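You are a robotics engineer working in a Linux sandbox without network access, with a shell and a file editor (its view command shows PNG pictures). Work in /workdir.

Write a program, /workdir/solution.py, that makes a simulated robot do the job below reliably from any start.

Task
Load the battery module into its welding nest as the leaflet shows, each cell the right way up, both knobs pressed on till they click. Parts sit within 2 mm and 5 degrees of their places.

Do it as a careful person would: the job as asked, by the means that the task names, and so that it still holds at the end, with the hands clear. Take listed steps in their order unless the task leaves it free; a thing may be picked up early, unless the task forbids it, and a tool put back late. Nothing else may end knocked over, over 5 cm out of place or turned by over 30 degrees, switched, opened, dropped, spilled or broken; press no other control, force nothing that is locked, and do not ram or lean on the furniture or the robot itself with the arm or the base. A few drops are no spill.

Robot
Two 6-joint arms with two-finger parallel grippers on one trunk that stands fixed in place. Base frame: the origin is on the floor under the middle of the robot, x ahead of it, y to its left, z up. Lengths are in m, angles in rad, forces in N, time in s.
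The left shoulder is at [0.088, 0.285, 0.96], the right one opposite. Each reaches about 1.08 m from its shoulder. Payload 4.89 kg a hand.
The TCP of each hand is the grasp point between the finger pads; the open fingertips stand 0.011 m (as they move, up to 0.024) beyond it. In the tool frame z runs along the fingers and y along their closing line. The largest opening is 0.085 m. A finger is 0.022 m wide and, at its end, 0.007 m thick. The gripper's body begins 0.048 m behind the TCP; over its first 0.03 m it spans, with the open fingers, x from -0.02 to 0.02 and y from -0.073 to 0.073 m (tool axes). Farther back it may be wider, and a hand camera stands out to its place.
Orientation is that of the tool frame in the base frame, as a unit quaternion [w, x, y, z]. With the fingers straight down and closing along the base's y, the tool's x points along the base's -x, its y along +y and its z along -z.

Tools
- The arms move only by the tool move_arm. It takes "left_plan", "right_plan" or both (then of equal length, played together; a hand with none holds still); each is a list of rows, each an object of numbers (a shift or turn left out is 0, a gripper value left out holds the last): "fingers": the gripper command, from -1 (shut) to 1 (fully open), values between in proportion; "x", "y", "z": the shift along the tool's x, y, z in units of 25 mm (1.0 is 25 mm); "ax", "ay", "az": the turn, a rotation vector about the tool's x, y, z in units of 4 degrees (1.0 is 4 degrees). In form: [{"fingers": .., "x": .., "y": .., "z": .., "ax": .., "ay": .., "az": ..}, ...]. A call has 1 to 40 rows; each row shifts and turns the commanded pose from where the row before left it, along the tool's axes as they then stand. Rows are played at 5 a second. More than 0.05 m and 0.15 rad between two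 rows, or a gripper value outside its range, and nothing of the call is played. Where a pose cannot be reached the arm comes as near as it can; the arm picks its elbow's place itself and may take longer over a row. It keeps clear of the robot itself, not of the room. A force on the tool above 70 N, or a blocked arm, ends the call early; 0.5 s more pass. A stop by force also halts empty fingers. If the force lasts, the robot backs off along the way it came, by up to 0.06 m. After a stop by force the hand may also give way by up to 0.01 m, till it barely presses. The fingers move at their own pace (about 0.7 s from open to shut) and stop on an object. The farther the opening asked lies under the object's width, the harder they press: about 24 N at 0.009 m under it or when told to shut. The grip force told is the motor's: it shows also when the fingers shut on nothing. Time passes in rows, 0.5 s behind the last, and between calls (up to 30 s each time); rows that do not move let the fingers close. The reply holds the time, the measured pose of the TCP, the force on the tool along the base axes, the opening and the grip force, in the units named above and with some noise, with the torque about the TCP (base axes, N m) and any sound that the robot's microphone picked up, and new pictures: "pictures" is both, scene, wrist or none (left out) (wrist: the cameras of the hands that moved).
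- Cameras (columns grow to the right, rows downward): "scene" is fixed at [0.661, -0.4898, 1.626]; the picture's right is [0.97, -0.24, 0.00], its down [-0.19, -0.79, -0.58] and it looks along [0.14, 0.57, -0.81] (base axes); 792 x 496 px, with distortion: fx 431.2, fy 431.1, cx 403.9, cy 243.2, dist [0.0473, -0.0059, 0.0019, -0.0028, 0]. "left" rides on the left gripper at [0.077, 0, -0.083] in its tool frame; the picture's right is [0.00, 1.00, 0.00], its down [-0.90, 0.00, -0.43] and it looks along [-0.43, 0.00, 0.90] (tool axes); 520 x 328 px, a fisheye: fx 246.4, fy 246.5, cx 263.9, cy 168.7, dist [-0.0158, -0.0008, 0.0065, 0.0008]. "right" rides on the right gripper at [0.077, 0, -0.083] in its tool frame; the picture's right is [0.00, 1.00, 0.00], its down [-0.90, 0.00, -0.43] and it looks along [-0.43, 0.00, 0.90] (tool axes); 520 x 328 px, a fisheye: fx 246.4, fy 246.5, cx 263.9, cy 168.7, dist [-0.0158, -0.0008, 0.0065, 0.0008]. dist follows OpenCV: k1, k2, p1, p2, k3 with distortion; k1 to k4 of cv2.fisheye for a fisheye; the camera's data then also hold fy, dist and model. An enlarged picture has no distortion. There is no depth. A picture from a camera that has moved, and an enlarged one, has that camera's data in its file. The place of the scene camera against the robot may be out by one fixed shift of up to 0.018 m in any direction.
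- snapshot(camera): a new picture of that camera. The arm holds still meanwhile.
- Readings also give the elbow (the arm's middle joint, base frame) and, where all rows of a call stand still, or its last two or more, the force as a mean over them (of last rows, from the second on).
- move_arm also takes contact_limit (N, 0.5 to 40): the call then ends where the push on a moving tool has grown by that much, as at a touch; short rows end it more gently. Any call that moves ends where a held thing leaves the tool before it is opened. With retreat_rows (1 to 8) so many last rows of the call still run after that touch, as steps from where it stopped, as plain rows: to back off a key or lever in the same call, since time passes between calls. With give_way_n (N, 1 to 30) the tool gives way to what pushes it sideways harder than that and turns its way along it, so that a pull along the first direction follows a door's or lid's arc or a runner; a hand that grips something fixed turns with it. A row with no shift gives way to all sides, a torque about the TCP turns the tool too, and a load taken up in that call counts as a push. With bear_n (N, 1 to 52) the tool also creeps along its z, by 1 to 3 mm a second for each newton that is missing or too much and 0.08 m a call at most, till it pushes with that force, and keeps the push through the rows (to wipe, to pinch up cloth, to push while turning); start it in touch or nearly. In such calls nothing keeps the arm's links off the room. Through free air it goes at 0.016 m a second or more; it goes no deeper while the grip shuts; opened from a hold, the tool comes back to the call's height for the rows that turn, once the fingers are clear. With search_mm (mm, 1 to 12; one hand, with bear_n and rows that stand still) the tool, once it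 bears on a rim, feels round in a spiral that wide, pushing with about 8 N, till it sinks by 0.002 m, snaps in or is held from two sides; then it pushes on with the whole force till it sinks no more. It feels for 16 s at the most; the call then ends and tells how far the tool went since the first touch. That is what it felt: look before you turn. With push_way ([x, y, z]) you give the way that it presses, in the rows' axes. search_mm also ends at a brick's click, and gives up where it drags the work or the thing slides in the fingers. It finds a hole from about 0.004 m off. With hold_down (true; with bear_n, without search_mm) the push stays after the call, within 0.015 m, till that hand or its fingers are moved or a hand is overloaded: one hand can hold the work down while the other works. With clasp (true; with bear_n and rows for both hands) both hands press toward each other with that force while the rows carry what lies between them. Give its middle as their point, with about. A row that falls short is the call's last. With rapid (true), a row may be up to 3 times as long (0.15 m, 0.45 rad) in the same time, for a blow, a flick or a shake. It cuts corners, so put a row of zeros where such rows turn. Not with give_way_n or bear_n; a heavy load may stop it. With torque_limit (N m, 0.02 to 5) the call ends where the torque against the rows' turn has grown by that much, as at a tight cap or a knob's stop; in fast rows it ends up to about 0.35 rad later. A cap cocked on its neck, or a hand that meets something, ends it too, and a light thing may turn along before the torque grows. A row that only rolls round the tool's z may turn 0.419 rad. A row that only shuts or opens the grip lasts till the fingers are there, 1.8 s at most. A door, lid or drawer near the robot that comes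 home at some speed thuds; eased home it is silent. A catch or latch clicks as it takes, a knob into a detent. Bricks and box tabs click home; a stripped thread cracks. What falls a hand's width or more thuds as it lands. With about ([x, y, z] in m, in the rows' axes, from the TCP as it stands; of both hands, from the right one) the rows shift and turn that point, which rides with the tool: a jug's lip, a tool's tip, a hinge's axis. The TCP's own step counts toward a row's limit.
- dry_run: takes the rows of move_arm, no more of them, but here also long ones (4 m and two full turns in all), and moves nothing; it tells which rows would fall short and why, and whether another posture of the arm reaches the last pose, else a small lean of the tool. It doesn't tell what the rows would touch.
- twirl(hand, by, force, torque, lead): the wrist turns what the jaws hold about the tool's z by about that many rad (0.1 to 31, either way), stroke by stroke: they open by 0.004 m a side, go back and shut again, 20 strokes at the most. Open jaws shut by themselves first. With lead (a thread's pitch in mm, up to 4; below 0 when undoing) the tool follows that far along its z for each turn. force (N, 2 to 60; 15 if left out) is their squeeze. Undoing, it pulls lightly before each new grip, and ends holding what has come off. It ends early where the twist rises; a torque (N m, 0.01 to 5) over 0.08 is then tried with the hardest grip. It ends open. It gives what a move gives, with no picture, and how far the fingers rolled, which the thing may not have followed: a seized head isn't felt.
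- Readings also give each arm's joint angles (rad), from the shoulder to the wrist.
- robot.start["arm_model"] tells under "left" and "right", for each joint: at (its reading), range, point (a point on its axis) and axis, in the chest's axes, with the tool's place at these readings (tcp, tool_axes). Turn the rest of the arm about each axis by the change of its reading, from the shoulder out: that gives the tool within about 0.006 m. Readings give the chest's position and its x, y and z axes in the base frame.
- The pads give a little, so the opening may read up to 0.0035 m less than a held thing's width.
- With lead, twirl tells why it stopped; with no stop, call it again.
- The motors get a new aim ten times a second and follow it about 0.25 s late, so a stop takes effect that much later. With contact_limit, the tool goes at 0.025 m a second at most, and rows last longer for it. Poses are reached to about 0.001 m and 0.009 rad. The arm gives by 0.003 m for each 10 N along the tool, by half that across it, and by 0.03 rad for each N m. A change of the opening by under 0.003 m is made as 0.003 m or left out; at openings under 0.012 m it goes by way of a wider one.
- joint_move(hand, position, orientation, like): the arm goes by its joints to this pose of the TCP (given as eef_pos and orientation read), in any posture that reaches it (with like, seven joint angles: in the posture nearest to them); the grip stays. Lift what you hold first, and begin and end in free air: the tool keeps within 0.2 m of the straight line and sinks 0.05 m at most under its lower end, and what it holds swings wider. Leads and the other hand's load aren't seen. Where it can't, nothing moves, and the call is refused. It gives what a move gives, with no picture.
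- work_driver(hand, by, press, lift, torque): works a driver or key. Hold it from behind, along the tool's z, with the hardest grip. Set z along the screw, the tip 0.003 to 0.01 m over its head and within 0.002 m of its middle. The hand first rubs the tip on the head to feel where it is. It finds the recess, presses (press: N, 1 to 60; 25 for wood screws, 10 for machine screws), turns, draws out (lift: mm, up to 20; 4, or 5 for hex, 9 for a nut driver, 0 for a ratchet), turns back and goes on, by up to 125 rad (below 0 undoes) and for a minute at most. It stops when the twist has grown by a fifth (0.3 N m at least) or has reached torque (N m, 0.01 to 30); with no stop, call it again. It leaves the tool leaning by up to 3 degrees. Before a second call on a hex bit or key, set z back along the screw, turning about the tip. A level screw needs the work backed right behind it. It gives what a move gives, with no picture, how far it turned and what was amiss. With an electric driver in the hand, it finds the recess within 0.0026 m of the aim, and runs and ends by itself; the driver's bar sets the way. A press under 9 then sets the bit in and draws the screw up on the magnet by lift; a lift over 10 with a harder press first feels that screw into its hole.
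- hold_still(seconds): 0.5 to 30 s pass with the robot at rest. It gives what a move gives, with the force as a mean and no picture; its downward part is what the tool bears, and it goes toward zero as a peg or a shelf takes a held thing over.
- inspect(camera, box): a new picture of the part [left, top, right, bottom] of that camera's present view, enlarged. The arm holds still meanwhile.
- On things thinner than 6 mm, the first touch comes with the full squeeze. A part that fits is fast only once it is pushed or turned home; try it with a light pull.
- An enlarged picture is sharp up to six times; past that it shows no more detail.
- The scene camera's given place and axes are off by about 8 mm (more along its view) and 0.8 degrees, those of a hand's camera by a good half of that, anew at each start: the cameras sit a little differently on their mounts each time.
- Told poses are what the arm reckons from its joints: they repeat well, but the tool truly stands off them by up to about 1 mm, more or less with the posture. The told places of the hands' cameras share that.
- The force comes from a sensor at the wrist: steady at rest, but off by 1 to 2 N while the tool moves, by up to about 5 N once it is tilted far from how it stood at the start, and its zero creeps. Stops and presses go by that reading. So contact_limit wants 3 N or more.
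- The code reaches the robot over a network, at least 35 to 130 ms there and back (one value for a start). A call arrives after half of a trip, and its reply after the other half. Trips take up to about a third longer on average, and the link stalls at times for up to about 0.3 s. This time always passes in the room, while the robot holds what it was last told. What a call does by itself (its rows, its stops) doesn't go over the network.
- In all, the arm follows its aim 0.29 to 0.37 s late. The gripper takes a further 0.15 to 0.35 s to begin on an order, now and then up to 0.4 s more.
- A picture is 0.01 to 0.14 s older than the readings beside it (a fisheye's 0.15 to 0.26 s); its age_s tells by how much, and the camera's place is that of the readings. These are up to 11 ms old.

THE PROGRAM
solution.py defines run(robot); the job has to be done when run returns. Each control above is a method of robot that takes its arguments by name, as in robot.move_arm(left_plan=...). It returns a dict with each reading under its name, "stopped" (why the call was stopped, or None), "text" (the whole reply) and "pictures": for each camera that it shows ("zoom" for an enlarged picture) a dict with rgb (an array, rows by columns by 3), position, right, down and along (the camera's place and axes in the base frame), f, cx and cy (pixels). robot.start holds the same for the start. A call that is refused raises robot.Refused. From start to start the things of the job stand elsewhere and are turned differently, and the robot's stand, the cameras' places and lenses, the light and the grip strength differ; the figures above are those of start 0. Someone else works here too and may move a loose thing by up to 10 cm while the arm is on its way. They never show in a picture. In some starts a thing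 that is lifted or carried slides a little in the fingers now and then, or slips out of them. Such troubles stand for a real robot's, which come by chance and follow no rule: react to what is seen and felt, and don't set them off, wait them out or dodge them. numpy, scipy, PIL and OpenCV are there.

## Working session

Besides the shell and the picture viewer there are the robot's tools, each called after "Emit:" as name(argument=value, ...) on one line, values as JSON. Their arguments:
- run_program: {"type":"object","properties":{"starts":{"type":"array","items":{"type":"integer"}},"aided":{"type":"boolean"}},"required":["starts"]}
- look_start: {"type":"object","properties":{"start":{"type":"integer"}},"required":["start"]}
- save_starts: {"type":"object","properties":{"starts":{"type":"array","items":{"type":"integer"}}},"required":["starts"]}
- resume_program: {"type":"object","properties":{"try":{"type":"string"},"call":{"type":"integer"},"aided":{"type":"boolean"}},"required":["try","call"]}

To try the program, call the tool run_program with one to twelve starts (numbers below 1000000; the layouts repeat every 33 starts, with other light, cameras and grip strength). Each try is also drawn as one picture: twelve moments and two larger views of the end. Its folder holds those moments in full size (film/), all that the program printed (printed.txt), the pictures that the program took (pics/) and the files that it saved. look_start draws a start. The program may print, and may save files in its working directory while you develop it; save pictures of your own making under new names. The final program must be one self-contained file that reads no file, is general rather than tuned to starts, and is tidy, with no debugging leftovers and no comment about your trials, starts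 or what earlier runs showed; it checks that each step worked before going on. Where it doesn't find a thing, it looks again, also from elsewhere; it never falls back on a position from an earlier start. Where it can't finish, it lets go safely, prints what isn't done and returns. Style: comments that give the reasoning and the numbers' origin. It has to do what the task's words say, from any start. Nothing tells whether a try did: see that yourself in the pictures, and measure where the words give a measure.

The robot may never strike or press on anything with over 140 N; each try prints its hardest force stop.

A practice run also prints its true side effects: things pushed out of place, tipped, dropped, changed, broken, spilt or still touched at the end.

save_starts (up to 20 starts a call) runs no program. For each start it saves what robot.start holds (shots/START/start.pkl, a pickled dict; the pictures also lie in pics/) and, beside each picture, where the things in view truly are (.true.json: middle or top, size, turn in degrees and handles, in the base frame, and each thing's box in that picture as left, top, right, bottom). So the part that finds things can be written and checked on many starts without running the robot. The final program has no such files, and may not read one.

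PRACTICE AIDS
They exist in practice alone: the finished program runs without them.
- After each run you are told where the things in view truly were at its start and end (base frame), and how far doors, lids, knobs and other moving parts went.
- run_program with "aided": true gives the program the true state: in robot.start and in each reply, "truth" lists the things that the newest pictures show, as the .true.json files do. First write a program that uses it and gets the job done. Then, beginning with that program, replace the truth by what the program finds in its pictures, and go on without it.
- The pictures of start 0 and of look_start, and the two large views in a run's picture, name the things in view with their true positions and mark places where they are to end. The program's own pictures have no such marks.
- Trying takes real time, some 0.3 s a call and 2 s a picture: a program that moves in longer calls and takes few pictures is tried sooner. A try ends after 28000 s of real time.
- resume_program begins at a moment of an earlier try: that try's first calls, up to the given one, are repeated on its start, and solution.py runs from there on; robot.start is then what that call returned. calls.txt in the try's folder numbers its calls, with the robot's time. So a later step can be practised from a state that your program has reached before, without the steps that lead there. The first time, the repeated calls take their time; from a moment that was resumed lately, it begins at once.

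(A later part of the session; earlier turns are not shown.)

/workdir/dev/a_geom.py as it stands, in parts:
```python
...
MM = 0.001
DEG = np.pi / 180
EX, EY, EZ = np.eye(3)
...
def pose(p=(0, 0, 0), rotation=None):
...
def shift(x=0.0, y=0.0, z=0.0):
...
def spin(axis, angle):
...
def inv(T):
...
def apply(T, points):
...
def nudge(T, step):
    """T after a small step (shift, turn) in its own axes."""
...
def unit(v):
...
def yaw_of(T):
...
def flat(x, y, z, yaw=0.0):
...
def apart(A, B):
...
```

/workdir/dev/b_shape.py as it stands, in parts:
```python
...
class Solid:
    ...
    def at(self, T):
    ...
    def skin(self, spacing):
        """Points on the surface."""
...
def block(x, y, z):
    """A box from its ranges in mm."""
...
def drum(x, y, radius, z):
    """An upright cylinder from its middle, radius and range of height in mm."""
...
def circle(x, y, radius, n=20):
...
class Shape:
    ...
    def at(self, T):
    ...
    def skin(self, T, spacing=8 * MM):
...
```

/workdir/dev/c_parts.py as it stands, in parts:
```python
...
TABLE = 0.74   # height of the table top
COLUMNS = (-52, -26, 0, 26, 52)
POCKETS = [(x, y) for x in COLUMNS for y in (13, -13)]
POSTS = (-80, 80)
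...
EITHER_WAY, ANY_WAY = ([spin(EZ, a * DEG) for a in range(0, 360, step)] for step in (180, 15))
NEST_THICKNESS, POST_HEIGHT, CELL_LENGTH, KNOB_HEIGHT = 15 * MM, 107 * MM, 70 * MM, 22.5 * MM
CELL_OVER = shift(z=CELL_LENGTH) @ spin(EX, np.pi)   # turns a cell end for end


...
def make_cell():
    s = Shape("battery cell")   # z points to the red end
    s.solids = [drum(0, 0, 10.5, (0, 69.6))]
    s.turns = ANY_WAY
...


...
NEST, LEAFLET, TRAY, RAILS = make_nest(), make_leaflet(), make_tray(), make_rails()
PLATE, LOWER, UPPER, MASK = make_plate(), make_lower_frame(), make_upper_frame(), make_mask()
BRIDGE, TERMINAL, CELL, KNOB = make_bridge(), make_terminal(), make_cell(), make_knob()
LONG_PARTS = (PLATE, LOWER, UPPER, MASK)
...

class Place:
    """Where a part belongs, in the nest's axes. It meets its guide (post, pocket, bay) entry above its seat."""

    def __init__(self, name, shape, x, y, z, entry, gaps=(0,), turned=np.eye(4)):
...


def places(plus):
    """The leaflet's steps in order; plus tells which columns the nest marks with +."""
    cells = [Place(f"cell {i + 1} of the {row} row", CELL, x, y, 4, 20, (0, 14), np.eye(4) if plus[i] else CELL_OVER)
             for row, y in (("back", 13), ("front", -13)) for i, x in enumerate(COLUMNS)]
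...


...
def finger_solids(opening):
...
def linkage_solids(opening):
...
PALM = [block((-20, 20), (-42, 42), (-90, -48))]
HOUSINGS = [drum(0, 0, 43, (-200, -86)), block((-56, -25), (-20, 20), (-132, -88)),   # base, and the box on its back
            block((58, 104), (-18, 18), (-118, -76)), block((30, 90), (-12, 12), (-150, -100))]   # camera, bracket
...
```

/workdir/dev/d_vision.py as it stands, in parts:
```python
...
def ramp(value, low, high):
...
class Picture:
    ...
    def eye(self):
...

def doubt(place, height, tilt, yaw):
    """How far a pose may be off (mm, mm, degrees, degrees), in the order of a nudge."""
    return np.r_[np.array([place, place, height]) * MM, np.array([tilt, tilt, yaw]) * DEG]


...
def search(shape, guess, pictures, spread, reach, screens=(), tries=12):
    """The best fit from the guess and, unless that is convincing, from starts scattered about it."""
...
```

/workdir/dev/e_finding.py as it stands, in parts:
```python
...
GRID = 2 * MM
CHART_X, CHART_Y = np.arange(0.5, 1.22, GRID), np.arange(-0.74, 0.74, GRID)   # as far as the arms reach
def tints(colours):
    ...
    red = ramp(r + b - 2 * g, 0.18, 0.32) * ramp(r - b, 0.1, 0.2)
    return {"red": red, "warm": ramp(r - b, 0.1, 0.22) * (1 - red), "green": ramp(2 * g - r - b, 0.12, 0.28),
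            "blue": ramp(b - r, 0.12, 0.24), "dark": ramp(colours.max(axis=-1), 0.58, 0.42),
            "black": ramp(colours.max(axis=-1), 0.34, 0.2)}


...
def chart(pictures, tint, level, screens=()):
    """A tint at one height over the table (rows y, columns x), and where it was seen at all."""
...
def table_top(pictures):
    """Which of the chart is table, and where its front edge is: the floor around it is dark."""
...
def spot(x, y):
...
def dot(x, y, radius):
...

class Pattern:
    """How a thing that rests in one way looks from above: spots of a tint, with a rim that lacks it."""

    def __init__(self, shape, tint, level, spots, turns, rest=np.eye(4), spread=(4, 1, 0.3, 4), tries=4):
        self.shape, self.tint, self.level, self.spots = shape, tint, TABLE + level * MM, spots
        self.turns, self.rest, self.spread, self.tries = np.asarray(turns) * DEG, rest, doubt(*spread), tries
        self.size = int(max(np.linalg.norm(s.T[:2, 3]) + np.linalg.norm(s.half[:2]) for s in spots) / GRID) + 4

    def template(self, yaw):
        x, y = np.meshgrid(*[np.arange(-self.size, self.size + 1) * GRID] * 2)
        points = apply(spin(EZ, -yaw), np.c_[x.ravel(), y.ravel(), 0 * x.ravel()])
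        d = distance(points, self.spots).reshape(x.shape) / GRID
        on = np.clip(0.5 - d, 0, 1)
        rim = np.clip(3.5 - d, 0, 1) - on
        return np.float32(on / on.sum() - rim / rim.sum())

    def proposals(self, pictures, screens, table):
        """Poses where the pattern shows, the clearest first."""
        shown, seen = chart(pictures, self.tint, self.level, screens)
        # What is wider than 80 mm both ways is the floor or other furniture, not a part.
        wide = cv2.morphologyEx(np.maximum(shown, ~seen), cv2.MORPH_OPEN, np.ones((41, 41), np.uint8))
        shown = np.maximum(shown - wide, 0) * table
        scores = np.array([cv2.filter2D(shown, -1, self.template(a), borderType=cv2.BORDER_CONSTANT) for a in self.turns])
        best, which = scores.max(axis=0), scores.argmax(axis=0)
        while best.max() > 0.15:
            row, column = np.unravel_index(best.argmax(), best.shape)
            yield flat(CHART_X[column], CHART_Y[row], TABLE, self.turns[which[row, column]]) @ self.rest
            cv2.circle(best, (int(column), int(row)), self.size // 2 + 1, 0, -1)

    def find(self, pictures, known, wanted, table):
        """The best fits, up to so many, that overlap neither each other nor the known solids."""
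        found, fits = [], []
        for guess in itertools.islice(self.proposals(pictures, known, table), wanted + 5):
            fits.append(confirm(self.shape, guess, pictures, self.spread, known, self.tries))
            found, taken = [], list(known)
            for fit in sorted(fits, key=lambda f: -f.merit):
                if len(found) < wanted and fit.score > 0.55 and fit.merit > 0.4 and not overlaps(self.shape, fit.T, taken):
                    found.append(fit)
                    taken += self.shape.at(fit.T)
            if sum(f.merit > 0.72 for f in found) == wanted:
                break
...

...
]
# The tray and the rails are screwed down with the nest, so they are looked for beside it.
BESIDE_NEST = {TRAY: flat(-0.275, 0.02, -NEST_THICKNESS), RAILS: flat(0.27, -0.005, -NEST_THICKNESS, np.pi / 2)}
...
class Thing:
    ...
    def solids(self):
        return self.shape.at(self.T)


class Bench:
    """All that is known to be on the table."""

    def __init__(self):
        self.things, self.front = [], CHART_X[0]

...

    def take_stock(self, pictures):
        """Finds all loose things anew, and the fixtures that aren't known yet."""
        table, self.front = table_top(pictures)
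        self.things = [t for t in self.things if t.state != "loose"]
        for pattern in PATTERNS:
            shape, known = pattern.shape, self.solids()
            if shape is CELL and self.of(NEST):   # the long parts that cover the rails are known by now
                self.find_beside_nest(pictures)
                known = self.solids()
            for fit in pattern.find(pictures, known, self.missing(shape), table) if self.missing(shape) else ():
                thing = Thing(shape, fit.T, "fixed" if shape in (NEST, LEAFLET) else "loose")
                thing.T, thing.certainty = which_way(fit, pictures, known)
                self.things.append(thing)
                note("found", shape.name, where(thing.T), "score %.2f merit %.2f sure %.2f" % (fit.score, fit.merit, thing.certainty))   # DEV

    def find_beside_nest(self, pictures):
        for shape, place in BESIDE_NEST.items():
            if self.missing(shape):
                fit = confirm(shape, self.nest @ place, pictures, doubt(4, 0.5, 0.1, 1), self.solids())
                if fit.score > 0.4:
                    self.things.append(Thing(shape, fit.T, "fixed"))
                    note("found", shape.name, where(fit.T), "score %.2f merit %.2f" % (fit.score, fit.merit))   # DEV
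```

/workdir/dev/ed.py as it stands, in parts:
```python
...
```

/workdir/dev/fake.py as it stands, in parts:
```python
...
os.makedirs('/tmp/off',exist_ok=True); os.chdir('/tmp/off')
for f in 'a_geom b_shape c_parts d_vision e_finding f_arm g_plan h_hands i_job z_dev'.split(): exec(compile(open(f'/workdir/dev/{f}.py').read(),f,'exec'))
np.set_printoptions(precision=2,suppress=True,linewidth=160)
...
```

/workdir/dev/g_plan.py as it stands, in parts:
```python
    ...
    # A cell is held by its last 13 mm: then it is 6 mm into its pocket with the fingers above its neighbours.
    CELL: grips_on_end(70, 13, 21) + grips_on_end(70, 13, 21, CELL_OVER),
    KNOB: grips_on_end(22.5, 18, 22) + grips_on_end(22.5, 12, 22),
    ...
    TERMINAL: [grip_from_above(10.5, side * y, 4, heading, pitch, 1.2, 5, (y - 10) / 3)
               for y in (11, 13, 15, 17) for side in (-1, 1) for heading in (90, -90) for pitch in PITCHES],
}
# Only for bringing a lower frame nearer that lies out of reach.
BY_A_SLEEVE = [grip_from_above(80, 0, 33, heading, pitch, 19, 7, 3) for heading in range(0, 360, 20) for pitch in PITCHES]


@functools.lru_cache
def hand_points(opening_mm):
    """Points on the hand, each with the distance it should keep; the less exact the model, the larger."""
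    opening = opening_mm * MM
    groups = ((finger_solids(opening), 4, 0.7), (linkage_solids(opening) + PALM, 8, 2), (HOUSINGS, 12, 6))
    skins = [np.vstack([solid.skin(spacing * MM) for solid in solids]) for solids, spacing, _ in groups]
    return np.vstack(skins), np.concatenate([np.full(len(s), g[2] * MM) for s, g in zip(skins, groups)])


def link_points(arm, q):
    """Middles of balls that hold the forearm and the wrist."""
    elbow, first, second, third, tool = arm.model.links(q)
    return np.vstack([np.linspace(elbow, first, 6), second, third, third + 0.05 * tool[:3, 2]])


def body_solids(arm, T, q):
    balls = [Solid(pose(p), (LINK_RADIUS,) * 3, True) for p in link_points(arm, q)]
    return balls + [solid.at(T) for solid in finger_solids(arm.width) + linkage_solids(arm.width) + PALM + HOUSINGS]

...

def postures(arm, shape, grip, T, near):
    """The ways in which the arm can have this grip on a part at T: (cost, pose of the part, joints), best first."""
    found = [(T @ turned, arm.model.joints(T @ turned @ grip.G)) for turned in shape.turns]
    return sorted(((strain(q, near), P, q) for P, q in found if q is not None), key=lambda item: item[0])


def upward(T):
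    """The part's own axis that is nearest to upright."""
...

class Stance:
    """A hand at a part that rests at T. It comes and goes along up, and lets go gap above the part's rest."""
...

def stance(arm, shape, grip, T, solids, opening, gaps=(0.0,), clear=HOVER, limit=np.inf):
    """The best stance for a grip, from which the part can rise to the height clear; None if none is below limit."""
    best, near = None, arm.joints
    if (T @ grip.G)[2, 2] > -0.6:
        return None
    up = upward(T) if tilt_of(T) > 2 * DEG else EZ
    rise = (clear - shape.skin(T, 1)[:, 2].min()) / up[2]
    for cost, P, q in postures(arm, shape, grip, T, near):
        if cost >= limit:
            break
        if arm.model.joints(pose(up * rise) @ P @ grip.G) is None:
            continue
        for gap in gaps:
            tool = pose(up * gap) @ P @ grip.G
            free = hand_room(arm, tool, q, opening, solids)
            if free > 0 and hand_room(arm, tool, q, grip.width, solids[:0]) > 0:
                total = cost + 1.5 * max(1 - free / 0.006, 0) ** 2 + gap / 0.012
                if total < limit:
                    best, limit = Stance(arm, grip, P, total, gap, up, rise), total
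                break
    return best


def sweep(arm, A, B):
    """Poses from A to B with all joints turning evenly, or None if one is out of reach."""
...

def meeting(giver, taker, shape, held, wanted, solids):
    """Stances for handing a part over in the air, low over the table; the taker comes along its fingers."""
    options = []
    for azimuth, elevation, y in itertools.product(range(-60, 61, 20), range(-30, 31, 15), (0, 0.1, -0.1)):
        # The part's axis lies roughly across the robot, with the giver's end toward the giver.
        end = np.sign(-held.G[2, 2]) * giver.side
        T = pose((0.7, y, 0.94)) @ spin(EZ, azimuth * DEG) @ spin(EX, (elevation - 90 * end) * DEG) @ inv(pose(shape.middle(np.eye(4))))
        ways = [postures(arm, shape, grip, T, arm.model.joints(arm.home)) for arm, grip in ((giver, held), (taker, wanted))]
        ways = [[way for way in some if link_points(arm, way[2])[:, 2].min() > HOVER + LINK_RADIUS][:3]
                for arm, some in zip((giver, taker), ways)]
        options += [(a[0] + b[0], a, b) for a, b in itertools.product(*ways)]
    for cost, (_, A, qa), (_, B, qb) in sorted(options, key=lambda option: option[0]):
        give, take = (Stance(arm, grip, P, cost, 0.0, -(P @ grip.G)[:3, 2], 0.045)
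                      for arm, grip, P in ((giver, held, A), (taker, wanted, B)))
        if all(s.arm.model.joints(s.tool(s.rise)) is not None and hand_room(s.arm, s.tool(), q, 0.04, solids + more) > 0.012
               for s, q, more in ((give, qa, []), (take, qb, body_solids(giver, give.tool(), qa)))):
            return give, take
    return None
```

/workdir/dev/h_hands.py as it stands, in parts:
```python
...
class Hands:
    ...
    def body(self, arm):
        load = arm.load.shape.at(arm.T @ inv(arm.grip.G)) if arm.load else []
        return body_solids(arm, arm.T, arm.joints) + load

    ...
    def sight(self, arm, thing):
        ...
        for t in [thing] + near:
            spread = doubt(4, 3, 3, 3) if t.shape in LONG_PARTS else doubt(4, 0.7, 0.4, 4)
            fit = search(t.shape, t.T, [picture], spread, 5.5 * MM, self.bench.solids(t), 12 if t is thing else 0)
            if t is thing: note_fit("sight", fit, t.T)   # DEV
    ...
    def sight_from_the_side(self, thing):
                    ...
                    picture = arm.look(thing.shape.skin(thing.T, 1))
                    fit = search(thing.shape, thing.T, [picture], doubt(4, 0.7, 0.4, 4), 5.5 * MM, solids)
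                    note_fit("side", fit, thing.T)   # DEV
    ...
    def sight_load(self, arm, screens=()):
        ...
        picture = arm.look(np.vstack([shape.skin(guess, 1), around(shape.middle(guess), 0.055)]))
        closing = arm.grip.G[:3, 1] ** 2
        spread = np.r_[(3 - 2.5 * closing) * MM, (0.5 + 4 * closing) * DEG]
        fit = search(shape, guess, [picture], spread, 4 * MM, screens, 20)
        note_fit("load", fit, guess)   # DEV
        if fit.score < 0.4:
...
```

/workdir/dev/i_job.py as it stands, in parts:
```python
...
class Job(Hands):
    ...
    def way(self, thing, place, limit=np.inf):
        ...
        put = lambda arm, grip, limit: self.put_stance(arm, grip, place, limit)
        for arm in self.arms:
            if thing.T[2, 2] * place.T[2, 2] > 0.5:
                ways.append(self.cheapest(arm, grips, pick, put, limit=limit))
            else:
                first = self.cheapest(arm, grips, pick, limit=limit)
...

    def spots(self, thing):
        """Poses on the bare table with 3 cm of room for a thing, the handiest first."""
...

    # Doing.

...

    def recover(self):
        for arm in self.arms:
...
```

```bash
cd /workdir; export OPENBLAS_NUM_THREADS=1; python3 - <<'E'
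exec(open('dev/ed.py').read())
s=open('dev/g_plan.py').read()
a=s.index('def upward(T)'); b=s.index('class Stance')
s=s[:a]+s[b:]
a=s.index('def stance(arm'); b=s.index('def sweep')
s=s[:a]+'''def stance(arm, shape, grip, T, solids, opening, gaps=(0.0,), clear=HOVER, limit=np.inf):
    """The best stance for a grip, from which the part can rise to the height clear; None if none is below limit."""
    best, depth = None, clear - shape.skin(T, 1)[:, 2].min()
    for cost, P, q in postures(arm, shape, grip, T, arm.joints, steepest=-0.45):
        if cost >= limit:
            break
        closing = (P @ grip.G)[:3, 1]
        up = unit(EZ - closing[2] * closing)   # along the pads, so that they slide past the part
        if abs(closing[2]) > 0.5 or arm.model.joints(pose(up * depth / up[2]) @ P @ grip.G) is None:
            continue
        for gap in gaps:
            tool = pose(up * gap) @ P @ grip.G
            free = hand_room(arm, tool, q, opening, solids)
            if free > 0 and hand_room(arm, tool, q, grip.width, []) > 0:
                total = cost + 1.5 * max(1 - free / 0.006, 0) ** 2 + gap / 0.012 + 4 * abs(closing[2])
                if total < limit:
                    best, limit = Stance(arm, grip, P, total, gap, up, depth / up[2]), total
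                break
    return best


'''+s[b:]
a=s.index('def meeting(')
s=s[:a]+'''def meeting(giver, taker, shape, held, wanted, solids):
    """Stances for handing a part over in the air, as low over the table as the wrists allow; or None."""
    end = np.sign(-held.G[2, 2]) * giver.side   # the part's z lies roughly across the robot
    spins = (0,) if shape.turns is ANY_WAY else range(0, 360 // len(shape.turns), 20)
    homes = {arm: arm.model.joints(arm.home) for arm in (giver, taker)}
    for z in (0.93, 0.98, 1.03, 1.1):
        options = []
        for azimuth, rise, y, roll in itertools.product(range(-45, 46, 15), range(-45, 46, 15), (0, 0.1, -0.1), spins):
            T = (shift(0.72, y, z) @ spin(EZ, azimuth * DEG) @ spin(EX, (rise - 90 * end) * DEG) @ spin(EZ, roll * DEG)
                 @ inv(shape.solids[0].T))
            ways = [[way for way in postures(arm, shape, grip, T, homes[arm])[:4]
                     if link_points(arm, way[2])[:, 2].min() > HOVER + LINK_RADIUS] for arm, grip in ((giver, held), (taker, wanted))]
            options += [(a[0] + b[0], a, b) for a, b in itertools.product(*ways)]
        for cost, (_, A, qa), (_, B, qb) in sorted(options, key=lambda option: option[0])[:40]:
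            # Each hand comes and goes along its own fingers.
            give, take = (Stance(arm, grip, P, cost, 0.0, -(P @ grip.G)[:3, 2], 0.045)
                          for arm, grip, P in ((giver, held, A), (taker, wanted, B)))
            others = {give: [], take: body_solids(giver, give.tool(), qa, held.width)}
            if cost < 3.5 and all(s.arm.model.joints(s.tool(s.rise)) is not None
                                  and hand_room(s.arm, s.tool(s.rise), q, s.grip.opening, solids) > 0.014
                                  and hand_room(s.arm, s.tool(), q, s.grip.opening, solids + others[s]) > 0.002
                                  for s, q in ((give, qa), (take, qb))):
                return give, take
    return None
'''
open('dev/g_plan.py','w').write(s)
sub('g_plan','''def postures(arm, shape, grip, T, near):
    """The ways in which the arm can have this grip on a part at T: (cost, pose of the part, joints), best first."""
    found = [(T @ turned, arm.model.joints(T @ turned @ grip.G)) for turned in shape.turns]
''','''def postures(arm, shape, grip, T, near, steepest=1.0):
    """The ways in which the arm can have this grip on a part at T: (cost, pose of the part, joints), best first."""
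    poses = (T @ turned for turned in shape.turns)
    found = [(P, arm.model.joints(P @ grip.G)) for P in poses if P[2, :3] @ grip.G[:3, 2] <= steepest]
''')
sub('g_plan','''def body_solids(arm, T, q):''','''def body_solids(arm, T, q, opening):''')
sub('g_plan','''finger_solids(arm.width) + linkage_solids(arm.width) + PALM + HOUSINGS]''','''finger_solids(opening) + linkage_solids(opening) + PALM + HOUSINGS]''')
sub('h_hands','body_solids(arm, arm.T, arm.joints)','body_solids(arm, arm.T, arm.joints, arm.width)')
sub('g_plan','''for heading in (90, -90) for pitch in PITCHES],
}
# Only for bringing a lower frame nearer that lies out of reach.
BY_A_SLEEVE = [grip_from_above(80, 0, 33, heading, pitch, 19, 7, 3) for heading in range(0, 360, 20) for pitch in PITCHES]
''','''for heading in (90, -90) for pitch in PITCHES]
    + [grip_from_above(7, 0, 4.7, heading, pitch, 28, 4, 0.5) for heading in (0, 180) for pitch in PITCHES],
}


def grips_on_side(shape, diameter, alongs):
    """For a round thing that lies: a hand that leans 45 degrees along it can stand it on end."""
    return [grip_from_above(x, 0, low, 0 + heading, pitch, diameter, play, extra + (play < 6) - 0.9 * (pitch / 25) ** 2, inv(lying(shape)))
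            for x in alongs for heading in (0, 180) for pitch in (0, 20, -20, 35, -35, 45, -45, 55)
            for low, extra in ((2, 0), (5, 1)) for play in (6, 3.5)]


# These serve only to take a thing to a better spot on the table.
SPARE_GRIPS = {
    LOWER: [grip_from_above(80, 0, 33, heading, pitch, 19, 7, 3) for heading in range(0, 360, 20) for pitch in PITCHES + (50,)],
    CELL: grips_on_side(CELL, 21, (0, 15, -15))
    + [grip_from_above(0, 0, 3, 90, pitch, 70, 4, 2, inv(lying(CELL))) for pitch in PITCHES],
    KNOB: grips_on_side(KNOB, 22, (0,)),
}
''')
sub('g_plan','0 + heading','heading')
sub('c_parts','''

class Place:''','''

def lying(shape):
    """The pose of a round thing on its side, with its middle over the origin and its top toward x."""
    body = shape.solids[0]
    return shift(z=body.half[0]) @ spin(EY, np.pi / 2) @ inv(body.T)


def upside_down(shape):
    return shift(z=shape.skin(np.eye(4), 1)[:, 2].max()) @ spin(EX, np.pi)


class Place:''')
sub('c_parts','np.eye(4) if plus[i] else CELL_OVER','np.eye(4) if plus[i] else upside_down(CELL)')
sub('c_parts','''CELL_OVER = shift(z=CELL_LENGTH) @ spin(EX, np.pi)   # turns a cell end for end
''','')
sub('c_parts','NEST_THICKNESS, POST_HEIGHT, CELL_LENGTH, KNOB_HEIGHT = 15 * MM, 107 * MM, 70 * MM, 22.5 * MM','NEST_THICKNESS, POST_HEIGHT = 15 * MM, 107 * MM')
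sub('c_parts','drum(0, 0, 10.5, (0, 69.6))','drum(0, 0, 10.5, (0, 70))')
sub('g_plan','21, CELL_OVER)','21, upside_down(CELL))')

sub('d_vision','''def doubt(place, height, tilt, yaw):
    """How far a pose may be off (mm, mm, degrees, degrees), in the order of a nudge."""
    return np.r_[np.array([place, place, height]) * MM, np.array([tilt, tilt, yaw]) * DEG]
''','''def doubt(place, height, tilt, yaw, up=EZ):
    """How far a pose may be off (mm, mm, degrees, degrees), in the order of a nudge; up is in the thing's axes."""
    share = np.square(up)
    return np.r_[(place + (height - place) * share) * MM, (tilt + (yaw - tilt) * share) * DEG]
''')
sub('h_hands','''        closing = arm.grip.G[:3, 1] ** 2
        spread = np.r_[(3 - 2.5 * closing) * MM, (0.5 + 4 * closing) * DEG]
        fit = search(shape, guess, [picture], spread, 4 * MM, screens, 20)
''','''        fit = search(shape, guess, [picture], doubt(3, 0.5, 0.6, 5, arm.grip.G[:3, 1]), 4 * MM, screens, 20)
''')

s=open('dev/e_finding.py').read()
a=s.index('class Pattern'); b=s.index('# The tray and the rails are screwed')
s=s[:a]+'''class Pattern:
    """How a resting thing looks from above: spots of a tint at some height, with a rim that lacks the tint."""

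    def __init__(self, shape, tint, level, spots, turns, rests=(np.eye(4),), spread=(4, 1, 0.3, 4), tries=4):
        self.shape, self.tint, self.level, self.spots = shape, tint, level * MM, spots
        self.turns, self.rests, self.spread, self.tries = np.asarray(turns) * DEG, rests, spread, tries
        self.size = int(max(np.linalg.norm(s.T[:2, 3]) + np.linalg.norm(s.half[:2]) for s in spots) / GRID) + 4

    def template(self, yaw):
        x, y = np.meshgrid(*[np.arange(-self.size, self.size + 1) * GRID] * 2)
        points = apply(spin(EZ, -yaw), np.c_[x.ravel(), y.ravel(), 0 * x.ravel()])
        d = distance(points, self.spots).reshape(x.shape) / GRID
        on = np.clip(0.5 - d, 0, 1)
        rim = np.clip(3.5 - d, 0, 1) - on
        return np.float32(on / on.sum() - rim / rim.sum())

    def proposals(self, pictures, screens, area, ground):
        """Poses on a ground of this height where the pattern shows, the clearest first."""
        shown, seen = chart(pictures, self.tint, ground + self.level, screens)
        # What is wider than 80 mm both ways is the floor or other furniture, not a part.
        wide = cv2.morphologyEx(np.maximum(shown, ~seen), cv2.MORPH_OPEN, np.ones((41, 41), np.uint8))
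        shown = np.maximum(shown - wide, 0) * area
        scores = np.array([cv2.filter2D(shown, -1, self.template(a), borderType=cv2.BORDER_CONSTANT) for a in self.turns])
        best, which = scores.max(axis=0), scores.argmax(axis=0)
        while best.max() > 0.15:
            row, column = np.unravel_index(best.argmax(), best.shape)
            yield flat(CHART_X[column], CHART_Y[row], ground, self.turns[which[row, column]])
            cv2.circle(best, (int(column), int(row)), self.size // 2 + 1, 0, -1)

    def find(self, pictures, known, wanted, area, ground=TABLE):
        """The best fits, up to so many, that overlap neither each other nor the known solids."""
        found, fits = [], []
        for guess in itertools.islice(self.proposals(pictures, known, area, ground), wanted + 5):
            fits += [confirm(self.shape, guess @ rest, pictures, doubt(*self.spread, rest[2, :3]), known, self.tries)
                     for rest in self.rests]
            found, taken = [], list(known)
            for fit in sorted(fits, key=lambda f: -f.merit):
                if len(found) < wanted and fit.score > 0.55 and fit.merit > 0.4 and not overlaps(self.shape, fit.T, taken):
                    found.append(fit)
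                    taken += self.shape.at(fit.T)
            if sum(f.merit > 0.72 for f in found) == wanted:
                break
        return found


HALF_TURN, FACING_ROBOT = np.arange(-180, 0, 4), np.arange(-130, -49, 2)
LONG_PART = [spot((-92, 92), (-28, 28))]
LEANING = (7, 6, 8, 4)   # long parts lie on the table, on the 10 mm rails, or aslant on both
# Large things come first: what they cover is no longer taken for something small of the same colour.
PATTERNS = [
    Pattern(NEST, "red", 15, [spot((x - 10, x + 10), (-7, 7)) for x in COLUMNS[::2]], FACING_ROBOT,
            [shift(0, 39 * MM, NEST_THICKNESS)]),
    Pattern(LEAFLET, "red", 18, [spot((x - 7, x + 7), (-5, 5)) for x in (-37.4, 0, 37.4)], FACING_ROBOT,
            [shift(-100 * MM, -8 * MM, 3 * MM) @ spin(EX, 60.5 * DEG)], (5, 3, 2, 3)),
    Pattern(PLATE, "green", 12, LONG_PART, HALF_TURN, [shift(z=8 * MM)], LEANING, 16),
    Pattern(UPPER, "warm", 20, LONG_PART, HALF_TURN, [shift(z=8 * MM)], LEANING, 16),
    Pattern(LOWER, "dark", 24, LONG_PART, HALF_TURN, [shift(z=6 * MM)], LEANING, 30),
    Pattern(MASK, "shade", 20, [dot(x, y, 4) for x, y in POCKETS + [(x, 0) for x in POSTS]], HALF_TURN, spread=(5, 4, 3, 5)),
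    Pattern(CELL, "red", 67, [dot(0, 0, 11)], [0], spread=(5, 1, 1, 1)),
    Pattern(BRIDGE, "warm", 2, [spot((-24, 24), (-24, 24))], np.arange(0, 90, 6)),
    Pattern(TERMINAL, "warm", 2, [spot((-11, 11), (-24, 24))], np.arange(0, 180, 6)),
    Pattern(KNOB, "black", 14, [dot(0, 0, 11.5)], [0], spread=(5, 1, 1, 1)),
]
# How things may lie that have fallen, on the table or on other things.
FALLEN = [
    Pattern(CELL, "cell", 11, [spot((-35, 35), (-10.5, 10.5))], HALF_TURN, [turned @ lying(CELL) for turned in EITHER_WAY],
            (5, 6, 10, 4), 10),
    Pattern(CELL, "blue", 67, [dot(0, 0, 11)], [0], [upside_down(CELL)], (5, 2, 3, 1), 10),
]
'''+s[b:]
a=s.index('    def take_stock'); b=s.index('    def find_beside_nest')
s=s[:a]+'''    def take_stock(self, pictures):
        """Finds all loose things anew, and the fixtures that aren't known yet."""
        table, self.front = table_top(pictures)
        self.things = [t for t in self.things if t.state != "loose"]
        for pattern in PATTERNS:
            if pattern.shape is CELL and self.of(NEST):   # the long parts that cover the rails are known by now
                self.find_beside_nest(pictures)
            self.find(pattern, pictures, table, TABLE)
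        if self.of(NEST):
            on_nest = np.hypot(CHART_X - self.nest[0, 3], (CHART_Y[:, None] - self.nest[1, 3]) / 2) < 0.07
            # The table; the nest, tray and flat parts; the lower frame, the cells and the mask in the nest.
            for ground, area in ((0, table), (16, table), (39, on_nest), (89, on_nest), (110, on_nest)):
                for pattern in FALLEN:
                    self.find(pattern, pictures, area, TABLE + ground * MM)

    def find(self, pattern, pictures, area, ground):
        shape, known = pattern.shape, self.solids()
        for fit in pattern.find(pictures, known, self.missing(shape), area, ground) if self.missing(shape) else ():
            thing = Thing(shape, fit.T, "fixed" if shape in (NEST, LEAFLET) else "loose")
            thing.T, thing.certainty = which_way(fit, pictures, known)
            self.things.append(thing)
            note("found", shape.name, where(thing.T), "score %.2f merit %.2f sure %.2f" % (fit.score, fit.merit, thing.certainty))   # DEV

'''+s[b:]
s=s.replace('''    return {"red": red, "warm"''','''    blue = ramp(b - r, 0.12, 0.24)
    return {"red": red, "blue": blue, "cell": np.maximum(red, blue), "warm"''').replace('''            "blue": ramp(b - r, 0.12, 0.24), "dark"''','''            "dark"''')
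s=s.replace('''        return self.shape.at(self.T)
''','''        return self.shape.at(self.T)

    @property
    def spread(self):
        """How far off a close look may find it. A small thing that stands on the table has its height from that."""
        stands = self.shape not in LONG_PARTS and abs(self.T[2, 2]) > 0.998 and self.shape.skin(self.T, 1)[:, 2].min() < TABLE + 3 * MM
        return doubt(4, 0.7, 0.4, 4) if stands else doubt(4, 3, 3, 3)
''')
open('dev/e_finding.py','w').write(s)
sub('h_hands','''            spread = doubt(4, 3, 3, 3) if t.shape in LONG_PARTS else doubt(4, 0.7, 0.4, 4)
            fit = search(t.shape, t.T, [picture], spread,''','''            fit = search(t.shape, t.T, [picture], t.spread,''')
sub('h_hands','[picture], doubt(4, 0.7, 0.4, 4), 5.5','[picture], thing.spread, 5.5')

s=open('dev/i_job.py').read()
a=s.index('    def spots('); b=s.index('    # Doing.')
s=s[:a]+'''    def spots(self, thing, rest):
        """Poses on the bare table with room round them, those before the nest first, and well apart."""
        bench, nest, taken = self.bench, self.bench.nest, []
        solids = bench.solids(thing) + [block((-125, 125), (-70, 70), (0, 100)).at(nest)]
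        yaws = (0,) if thing.shape.turns is ANY_WAY and abs(rest[2, 2]) > 0.5 else range(0, 360 // min(len(thing.shape.turns), 2), 45)
        yaws = range(0, 360, 45) if abs(rest[2, 2]) < 0.5 else yaws
        grid = itertools.product(np.arange(bench.front + 0.05, 0.98, 0.02), nest[1, 3] + np.arange(-0.48, 0.49, 0.02))
        for x, y in sorted(grid, key=lambda s: np.hypot(s[0] - 0.74, 0.5 * (s[1] - nest[1, 3]))):
            if any(np.hypot(x - a, y - b) < 0.07 for a, b in taken) or distance(np.array([[x, y, TABLE]]), solids)[0] < 0.03:
                continue
            for yaw in yaws:
                T = flat(x, y, TABLE, yaw_of(nest) + yaw * DEG) @ rest
                points = thing.shape.skin(T, 0.02)
                if points[:, 0].min() > bench.front + 0.02 and room(points, np.full(len(points), 0.02), solids) > 0:
                    taken.append((x, y))
                    yield T

    def rests(self, place):
        """The ways in which a part can be set on the table, the most useful first."""
        shape = place.shape
        if shape is CELL:
            return [np.eye(4), upside_down(CELL)][::int(place.T[2, 2])] + [lying(CELL)]
        return [np.eye(4)] + [lying(KNOB)] * (shape is KNOB)

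    def detour(self, thing, place, steps=2):
        """Stances that take a thing to a spot on the table from which it can go on to its place; or None."""
        shape, solids = thing.shape, self.bench.solids(thing)
        picks = (self.pick_stance(arm, grip, thing) for arm in self.arms for grip in GRIPS[shape] + SPARE_GRIPS.get(shape, []))
        picks = sorted(filter(None, picks), key=lambda pick: pick.cost + pick.grip.cost)
        for rest in self.rests(place):
            handy = [pick for pick in picks if min((rest @ turned @ pick.grip.G)[2, 2] for turned in shape.turns) < -0.45]
            for T in itertools.islice(self.spots(thing, rest), 30 * bool(handy)):
                puts = ((pick, stance(pick.arm, shape, pick.grip, T, solids, pick.grip.release, limit=2.5)) for pick in handy[:25])
                stances = next((pair for pair in puts if pair[1]), None)
                moved = Thing(shape, T, "loose")
                if stances and (self.way(moved, place) or abs(rest[2, 2]) < 0.5 and steps > 1 and self.detour(moved, place, 1)):
                    return stances
        return None

'''+s[b:]
s=s.replace('''            if thing.T[2, 2] * place.T[2, 2] > 0.5:
                ways.append(self.cheapest(arm, grips, pick, put, limit=limit))
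            else:''','''            if thing.T[2, 2] * place.T[2, 2] > -0.5:
                ways.append(self.cheapest(arm, grips, pick, put, limit=limit))
            else:''')
s=s.replace('''        for arm in self.arms:
            if arm.load:
                raise Impasse("holding")
''','''        for arm in self.arms:
            if arm.load:
                self.put_aside(arm)
''').replace('''    def recover(self):''','''    def put_aside(self, arm):
        thing, grip = arm.load, arm.grip
        place = next(place for place in self.places if place.shape is thing.shape)
        for rest in self.rests(place):
            for T in itertools.islice(self.spots(thing, rest), 30):
                put = stance(arm, thing.shape, grip, T, self.bench.solids(), grip.release, limit=3)
                if put:
                    return self.set_down(put)
        raise Impasse(f"there is no room to put the {thing.shape.name} down")

    def recover(self):''')
open('dev/i_job.py','w').write(s)
E
cat > dev/u3.py <<'E'
exec(open('/workdir/dev/lab.py').read())
j=job_from(R(12)+'/meta/0178.state'); P=[pic(12,n) for n in surveys(12)[0]]
t=time.time(); j.bench.take_stock(P); print(time.time()-t); print(open('log.txt').read()[-500:])
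dry(j)
E
python3 dev/u3.py | cut -c1-220;  python3 dev/fake.py 2 6 | grep -E "meet|==|DET|NO|term|bri" | cut -c1-260
```

```text
45.05314326286316
 0.66 sure inf
   4 c0 t0 found battery cell (825.9 87.0 740.0) yaw 0.0 tilt 0.0 score 0.76 merit 0.63 sure inf
   5 c0 t0 found bridge bus bar (673.8 -21.9 740.1) yaw 119.4 tilt 0.0 score 0.69 merit 0.68 sure 0.05
   6 c0 t0 found knob (689.9 -261.4 739.9) yaw -0.0 tilt 0.1 score 0.89 merit 0.89 sure inf
   6 c0 t0 found knob (628.0 -449.5 740.0) yaw -0.0 tilt 0.0 score 0.73 merit 0.73 sure inf
  11 c0 t0 found battery cell (867.5 194.0 751.1) yaw -55.9 tilt 92.0 score 0.86 merit 0.86 sure inf

cell 4 of the  l G(0 0 81) pitch -0 heading 165 open 33 gap 0.0 cost 0.00+0.18 || r G(0 -0 -11) pitch -0 heading -90 open 33 gap 0.0 cost 0.00+0.43 0.1s
     meet (array([0.71, 0.07, 0.99]), array([ 0.25,  0.93, -0.26]), array([-0.11,  1.25,  0.6 , -0.35,  0.45, -0.32]), array([ 0.19,  0.8 ,  1.59,  3.41,  0.52, -0.49])) 0.9s
cell 5 of the  r G(3 0 82) pitch -10 heading -135 open 33 gap 0.0 cost 0.16+0.41 || r heading 90 open 33 gap 0.0 cost 0.16+0.55 0.3s
cell 1 of the  r G(6 0 82) pitch -20 heading -135 open 33 gap 0.0 cost 0.64+0.44 || r heading -165 open 33 gap 0.0 cost 0.64+1.40 0.6s
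cell 2 of the  l G(6 0 82) pitch -20 heading 165 open 33 gap 0.0 cost 0.64+0.24 || r G(3 -0 -12) pitch -10 heading -135 open 33 gap 14.0 cost 0.16+1.77 0.9s
     meet (array([0.71, 0.07, 0.94]), array([ 0.25,  0.93, -0.26]), array([-0.11,  1.02,  0.91,  0.53,  0.47,  0.4 ]), array([0.22, 0.91, 1.63, 3.77, 0.69, 1.  ])) 0.5s
cell 3 of the front row DETOUR ['l G(-16 0 30) pitch -37 heading 127 open 33 gap 0.0 cost 0.20+0.55', 'l G(-16 0 30) pitch 55 heading -90 open 33 gap 0.0 cost 0.20+0.67'] (732.0 -240.0 740.0) yaw -90.0 tilt 0.0 1.6s
cell 3 of the  r G(3 0 82) pitch -10 heading -150 open 33 gap 0.0 cost 0.16+0.26 || r heading -135 open 33 gap 14.0 cost 0.16+1.76 2.6s
cell 4 of the front row no battery cell was found
cell 5 of the front row no battery cell was found
upper cell fra r G(0 0 21) pitch -0 heading -90 open 68 gap 0.0 cost 0.00+0.50 || r heading -90 open 68 gap 0.0 cost 0.00+0.42 0.1s
terminal bus bar no terminal bus bar was found
left bridge bu r G(-0 0 28) pitch 0 heading -151 open 17 gap 0.0 cost 0.00+0.34 || r heading 180 open 17 gap 0.0 cost 0.00+0.66 0.0s
middle bridge bus bar no bridge bus bar was found
welding mask   r G(0 0 28) pitch 0 heading -84 open 68 gap 0.0 cost 0.00+0.50 || r heading -90 open 68 gap 0.0 cost 0.00+0.42 0.1s
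left knob      r G(0 0 35) pitch -0 heading 180 open 34 gap 0.0 cost 0.00+0.20 || r heading -150 open 34 gap 0.0 cost 0.00+0.30 0.1s
right knob     r G(0 0 35) pitch -0 heading -150 open 34 gap 0.0 cost 0.00+0.25 || r heading -165 open 34 gap 0.0 cost 0.00+0.26 0.1s
== 2
     meet (array([ 0.73, -0.13,  0.92]), array([-0.25,  0.93,  0.26]), array([ 0.19,  0.89,  1.58,  3.5 ,  0.52, -0.49]), array([-0.13,  1.12,  0.84,  0.16,  0.4 , -0.21])) 0.5s
     meet (array([ 0.73, -0.13,  0.92]), array([-0.25,  0.93,  0.26]), array([ 0.19,  0.89,  1.58,  3.5 ,  0.52, -0.49]), array([-0.13,  1.12,  0.84,  0.16,  0.4 , -0.21])) 0.5s
     meet (array([ 0.73, -0.13,  0.92]), array([-0.25,  0.93,  0.26]), array([ 0.19,  0.89,  1.58,  3.5 ,  0.52, -0.49]), array([-0.13,  1.12,  0.84,  0.16,  0.4 , -0.21])) 0.5s
     meet (array([ 0.73, -0.13,  0.92]), array([-0.25,  0.93,  0.26]), array([ 0.19,  0.89,  1.58,  3.5 ,  0.52, -0.49]), array([-0.13,  1.12,  0.84,  0.16,  0.4 , -0.21])) 0.5s
terminal bus b l G(10 -24 29) pitch 30 heading -73 open 12 gap 0.0 cost 3.11+0.92 || l heading 0 open 12 gap 0.0 cost 3.11+2.51 0.2s
left bridge bu r G(-0 3 29) pitch -10 heading -100 open 17 gap 0.0 cost 0.16+0.40 || r heading -180 open 17 gap 0.0 cost 0.16+0.77 0.1s
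middle bridge bus bar DETOUR None None 0.3s
middle bridge bus bar NO WAY
== 6
     meet (array([ 0.73, -0.13,  0.97]), array([-0.25,  0.93,  0.26]), array([ 0.19,  0.8 ,  1.59,  3.41,  0.52, -0.49]), array([-0.11,  1.25,  0.6 , -0.35,  0.45, -0.32])) 0.9s
     meet (array([ 0.73, -0.13,  0.97]), array([-0.25,  0.93,  0.26]), array([ 0.19,  0.8 ,  1.59,  3.41,  0.52, -0.49]), array([-0.11,  1.25,  0.6 , -0.35,  0.45, -0.32])) 1.0s
     meet (array([ 0.73, -0.13,  0.92]), array([-0.25,  0.93,  0.26]), array([ 0.19,  0.89,  1.58,  3.5 ,  0.52, -0.49]), array([-0.13,  1.12,  0.84,  0.16,  0.4 , -0.21])) 0.5s
     meet (array([0.71, 0.07, 0.94]), array([ 0.25,  0.93, -0.26]), array([-0.13,  1.12,  0.83,  0.16,  0.4 , -0.21]), array([0.22, 0.91, 1.63, 3.77, 0.69, 1.  ])) 0.5s
terminal bus bar DETOUR None None 0.2s
terminal bus bar NO WAY
left bridge bu r G(-0 0 28) pitch 0 heading -157 open 17 gap 0.0 cost 0.00+0.31 || r heading -180 open 17 gap 0.0 cost 0.00+0.71 0.1s
middle bridge  r G(-0 0 28) pitch -0 heading 127 open 17 gap 0.0 cost 0.00+0.47 || r heading -180 open 17 gap 0.0 cost 0.00+0.68 0.0s
```

```bash
cd /workdir && ls dev && wc -l dev/*.py
```

```text
C_left1.pkl
C_right1.pkl
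a_geom.py
b_shape.py
base0.py
build.py
c_parts.py
d_vision.py
e_finding.py
ed.py
ex1.py
ex2.py
ex3.py
ex4.py
ex5.py
ex_base.py
f_arm.py
fake.py
fit1.pkl
g_plan.py
h_hands.py
i_job.py
lab.py
mont.py
mounts9.pkl
off.py
t1.py
t10.py
t11.py
t12.py
t13.py
t14.py
t15.py
t16.py
t2.py
t3.py
t4.py
t5.py
t6.py
t7.py
t8.py
t9.py
things10.pkl
things15.pkl
things2.pkl
things20.pkl
things29.pkl
things6.pkl
u1.py
u2.py
u3.py
v.py
z_dev.py
   154 dev/a_geom.py
   166 dev/b_shape.py
    55 dev/base0.py
    18 dev/build.py
   247 dev/c_parts.py
   206 dev/d_vision.py
   266 dev/e_finding.py
     2 dev/ed.py
    25 dev/ex1.py
    18 dev/ex2.py
    35 dev/ex3.py
    22 dev/ex4.py
    11 dev/ex5.py
    51 dev/ex_base.py
   116 dev/f_arm.py
    34 dev/fake.py
   257 dev/g_plan.py
   184 dev/h_hands.py
   256 dev/i_job.py
    35 dev/lab.py
    12 dev/mont.py
    80 dev/off.py
    13 dev/t1.py
    14 dev/t10.py
    11 dev/t11.py
    16 dev/t12.py
    26 dev/t13.py
    20 dev/t14.py
    18 dev/t15.py
    14 dev/t16.py
    20 dev/t2.py
    64 dev/t3.py
    33 dev/t4.py
    15 dev/t5.py
    36 dev/t6.py
    22 dev/t7.py
    20 dev/t8.py
    21 dev/t9.py
    11 dev/u1.py
     4 dev/u2.py
     4 dev/u3.py
    10 dev/v.py
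   116 dev/z_dev.py
  2758 total
```

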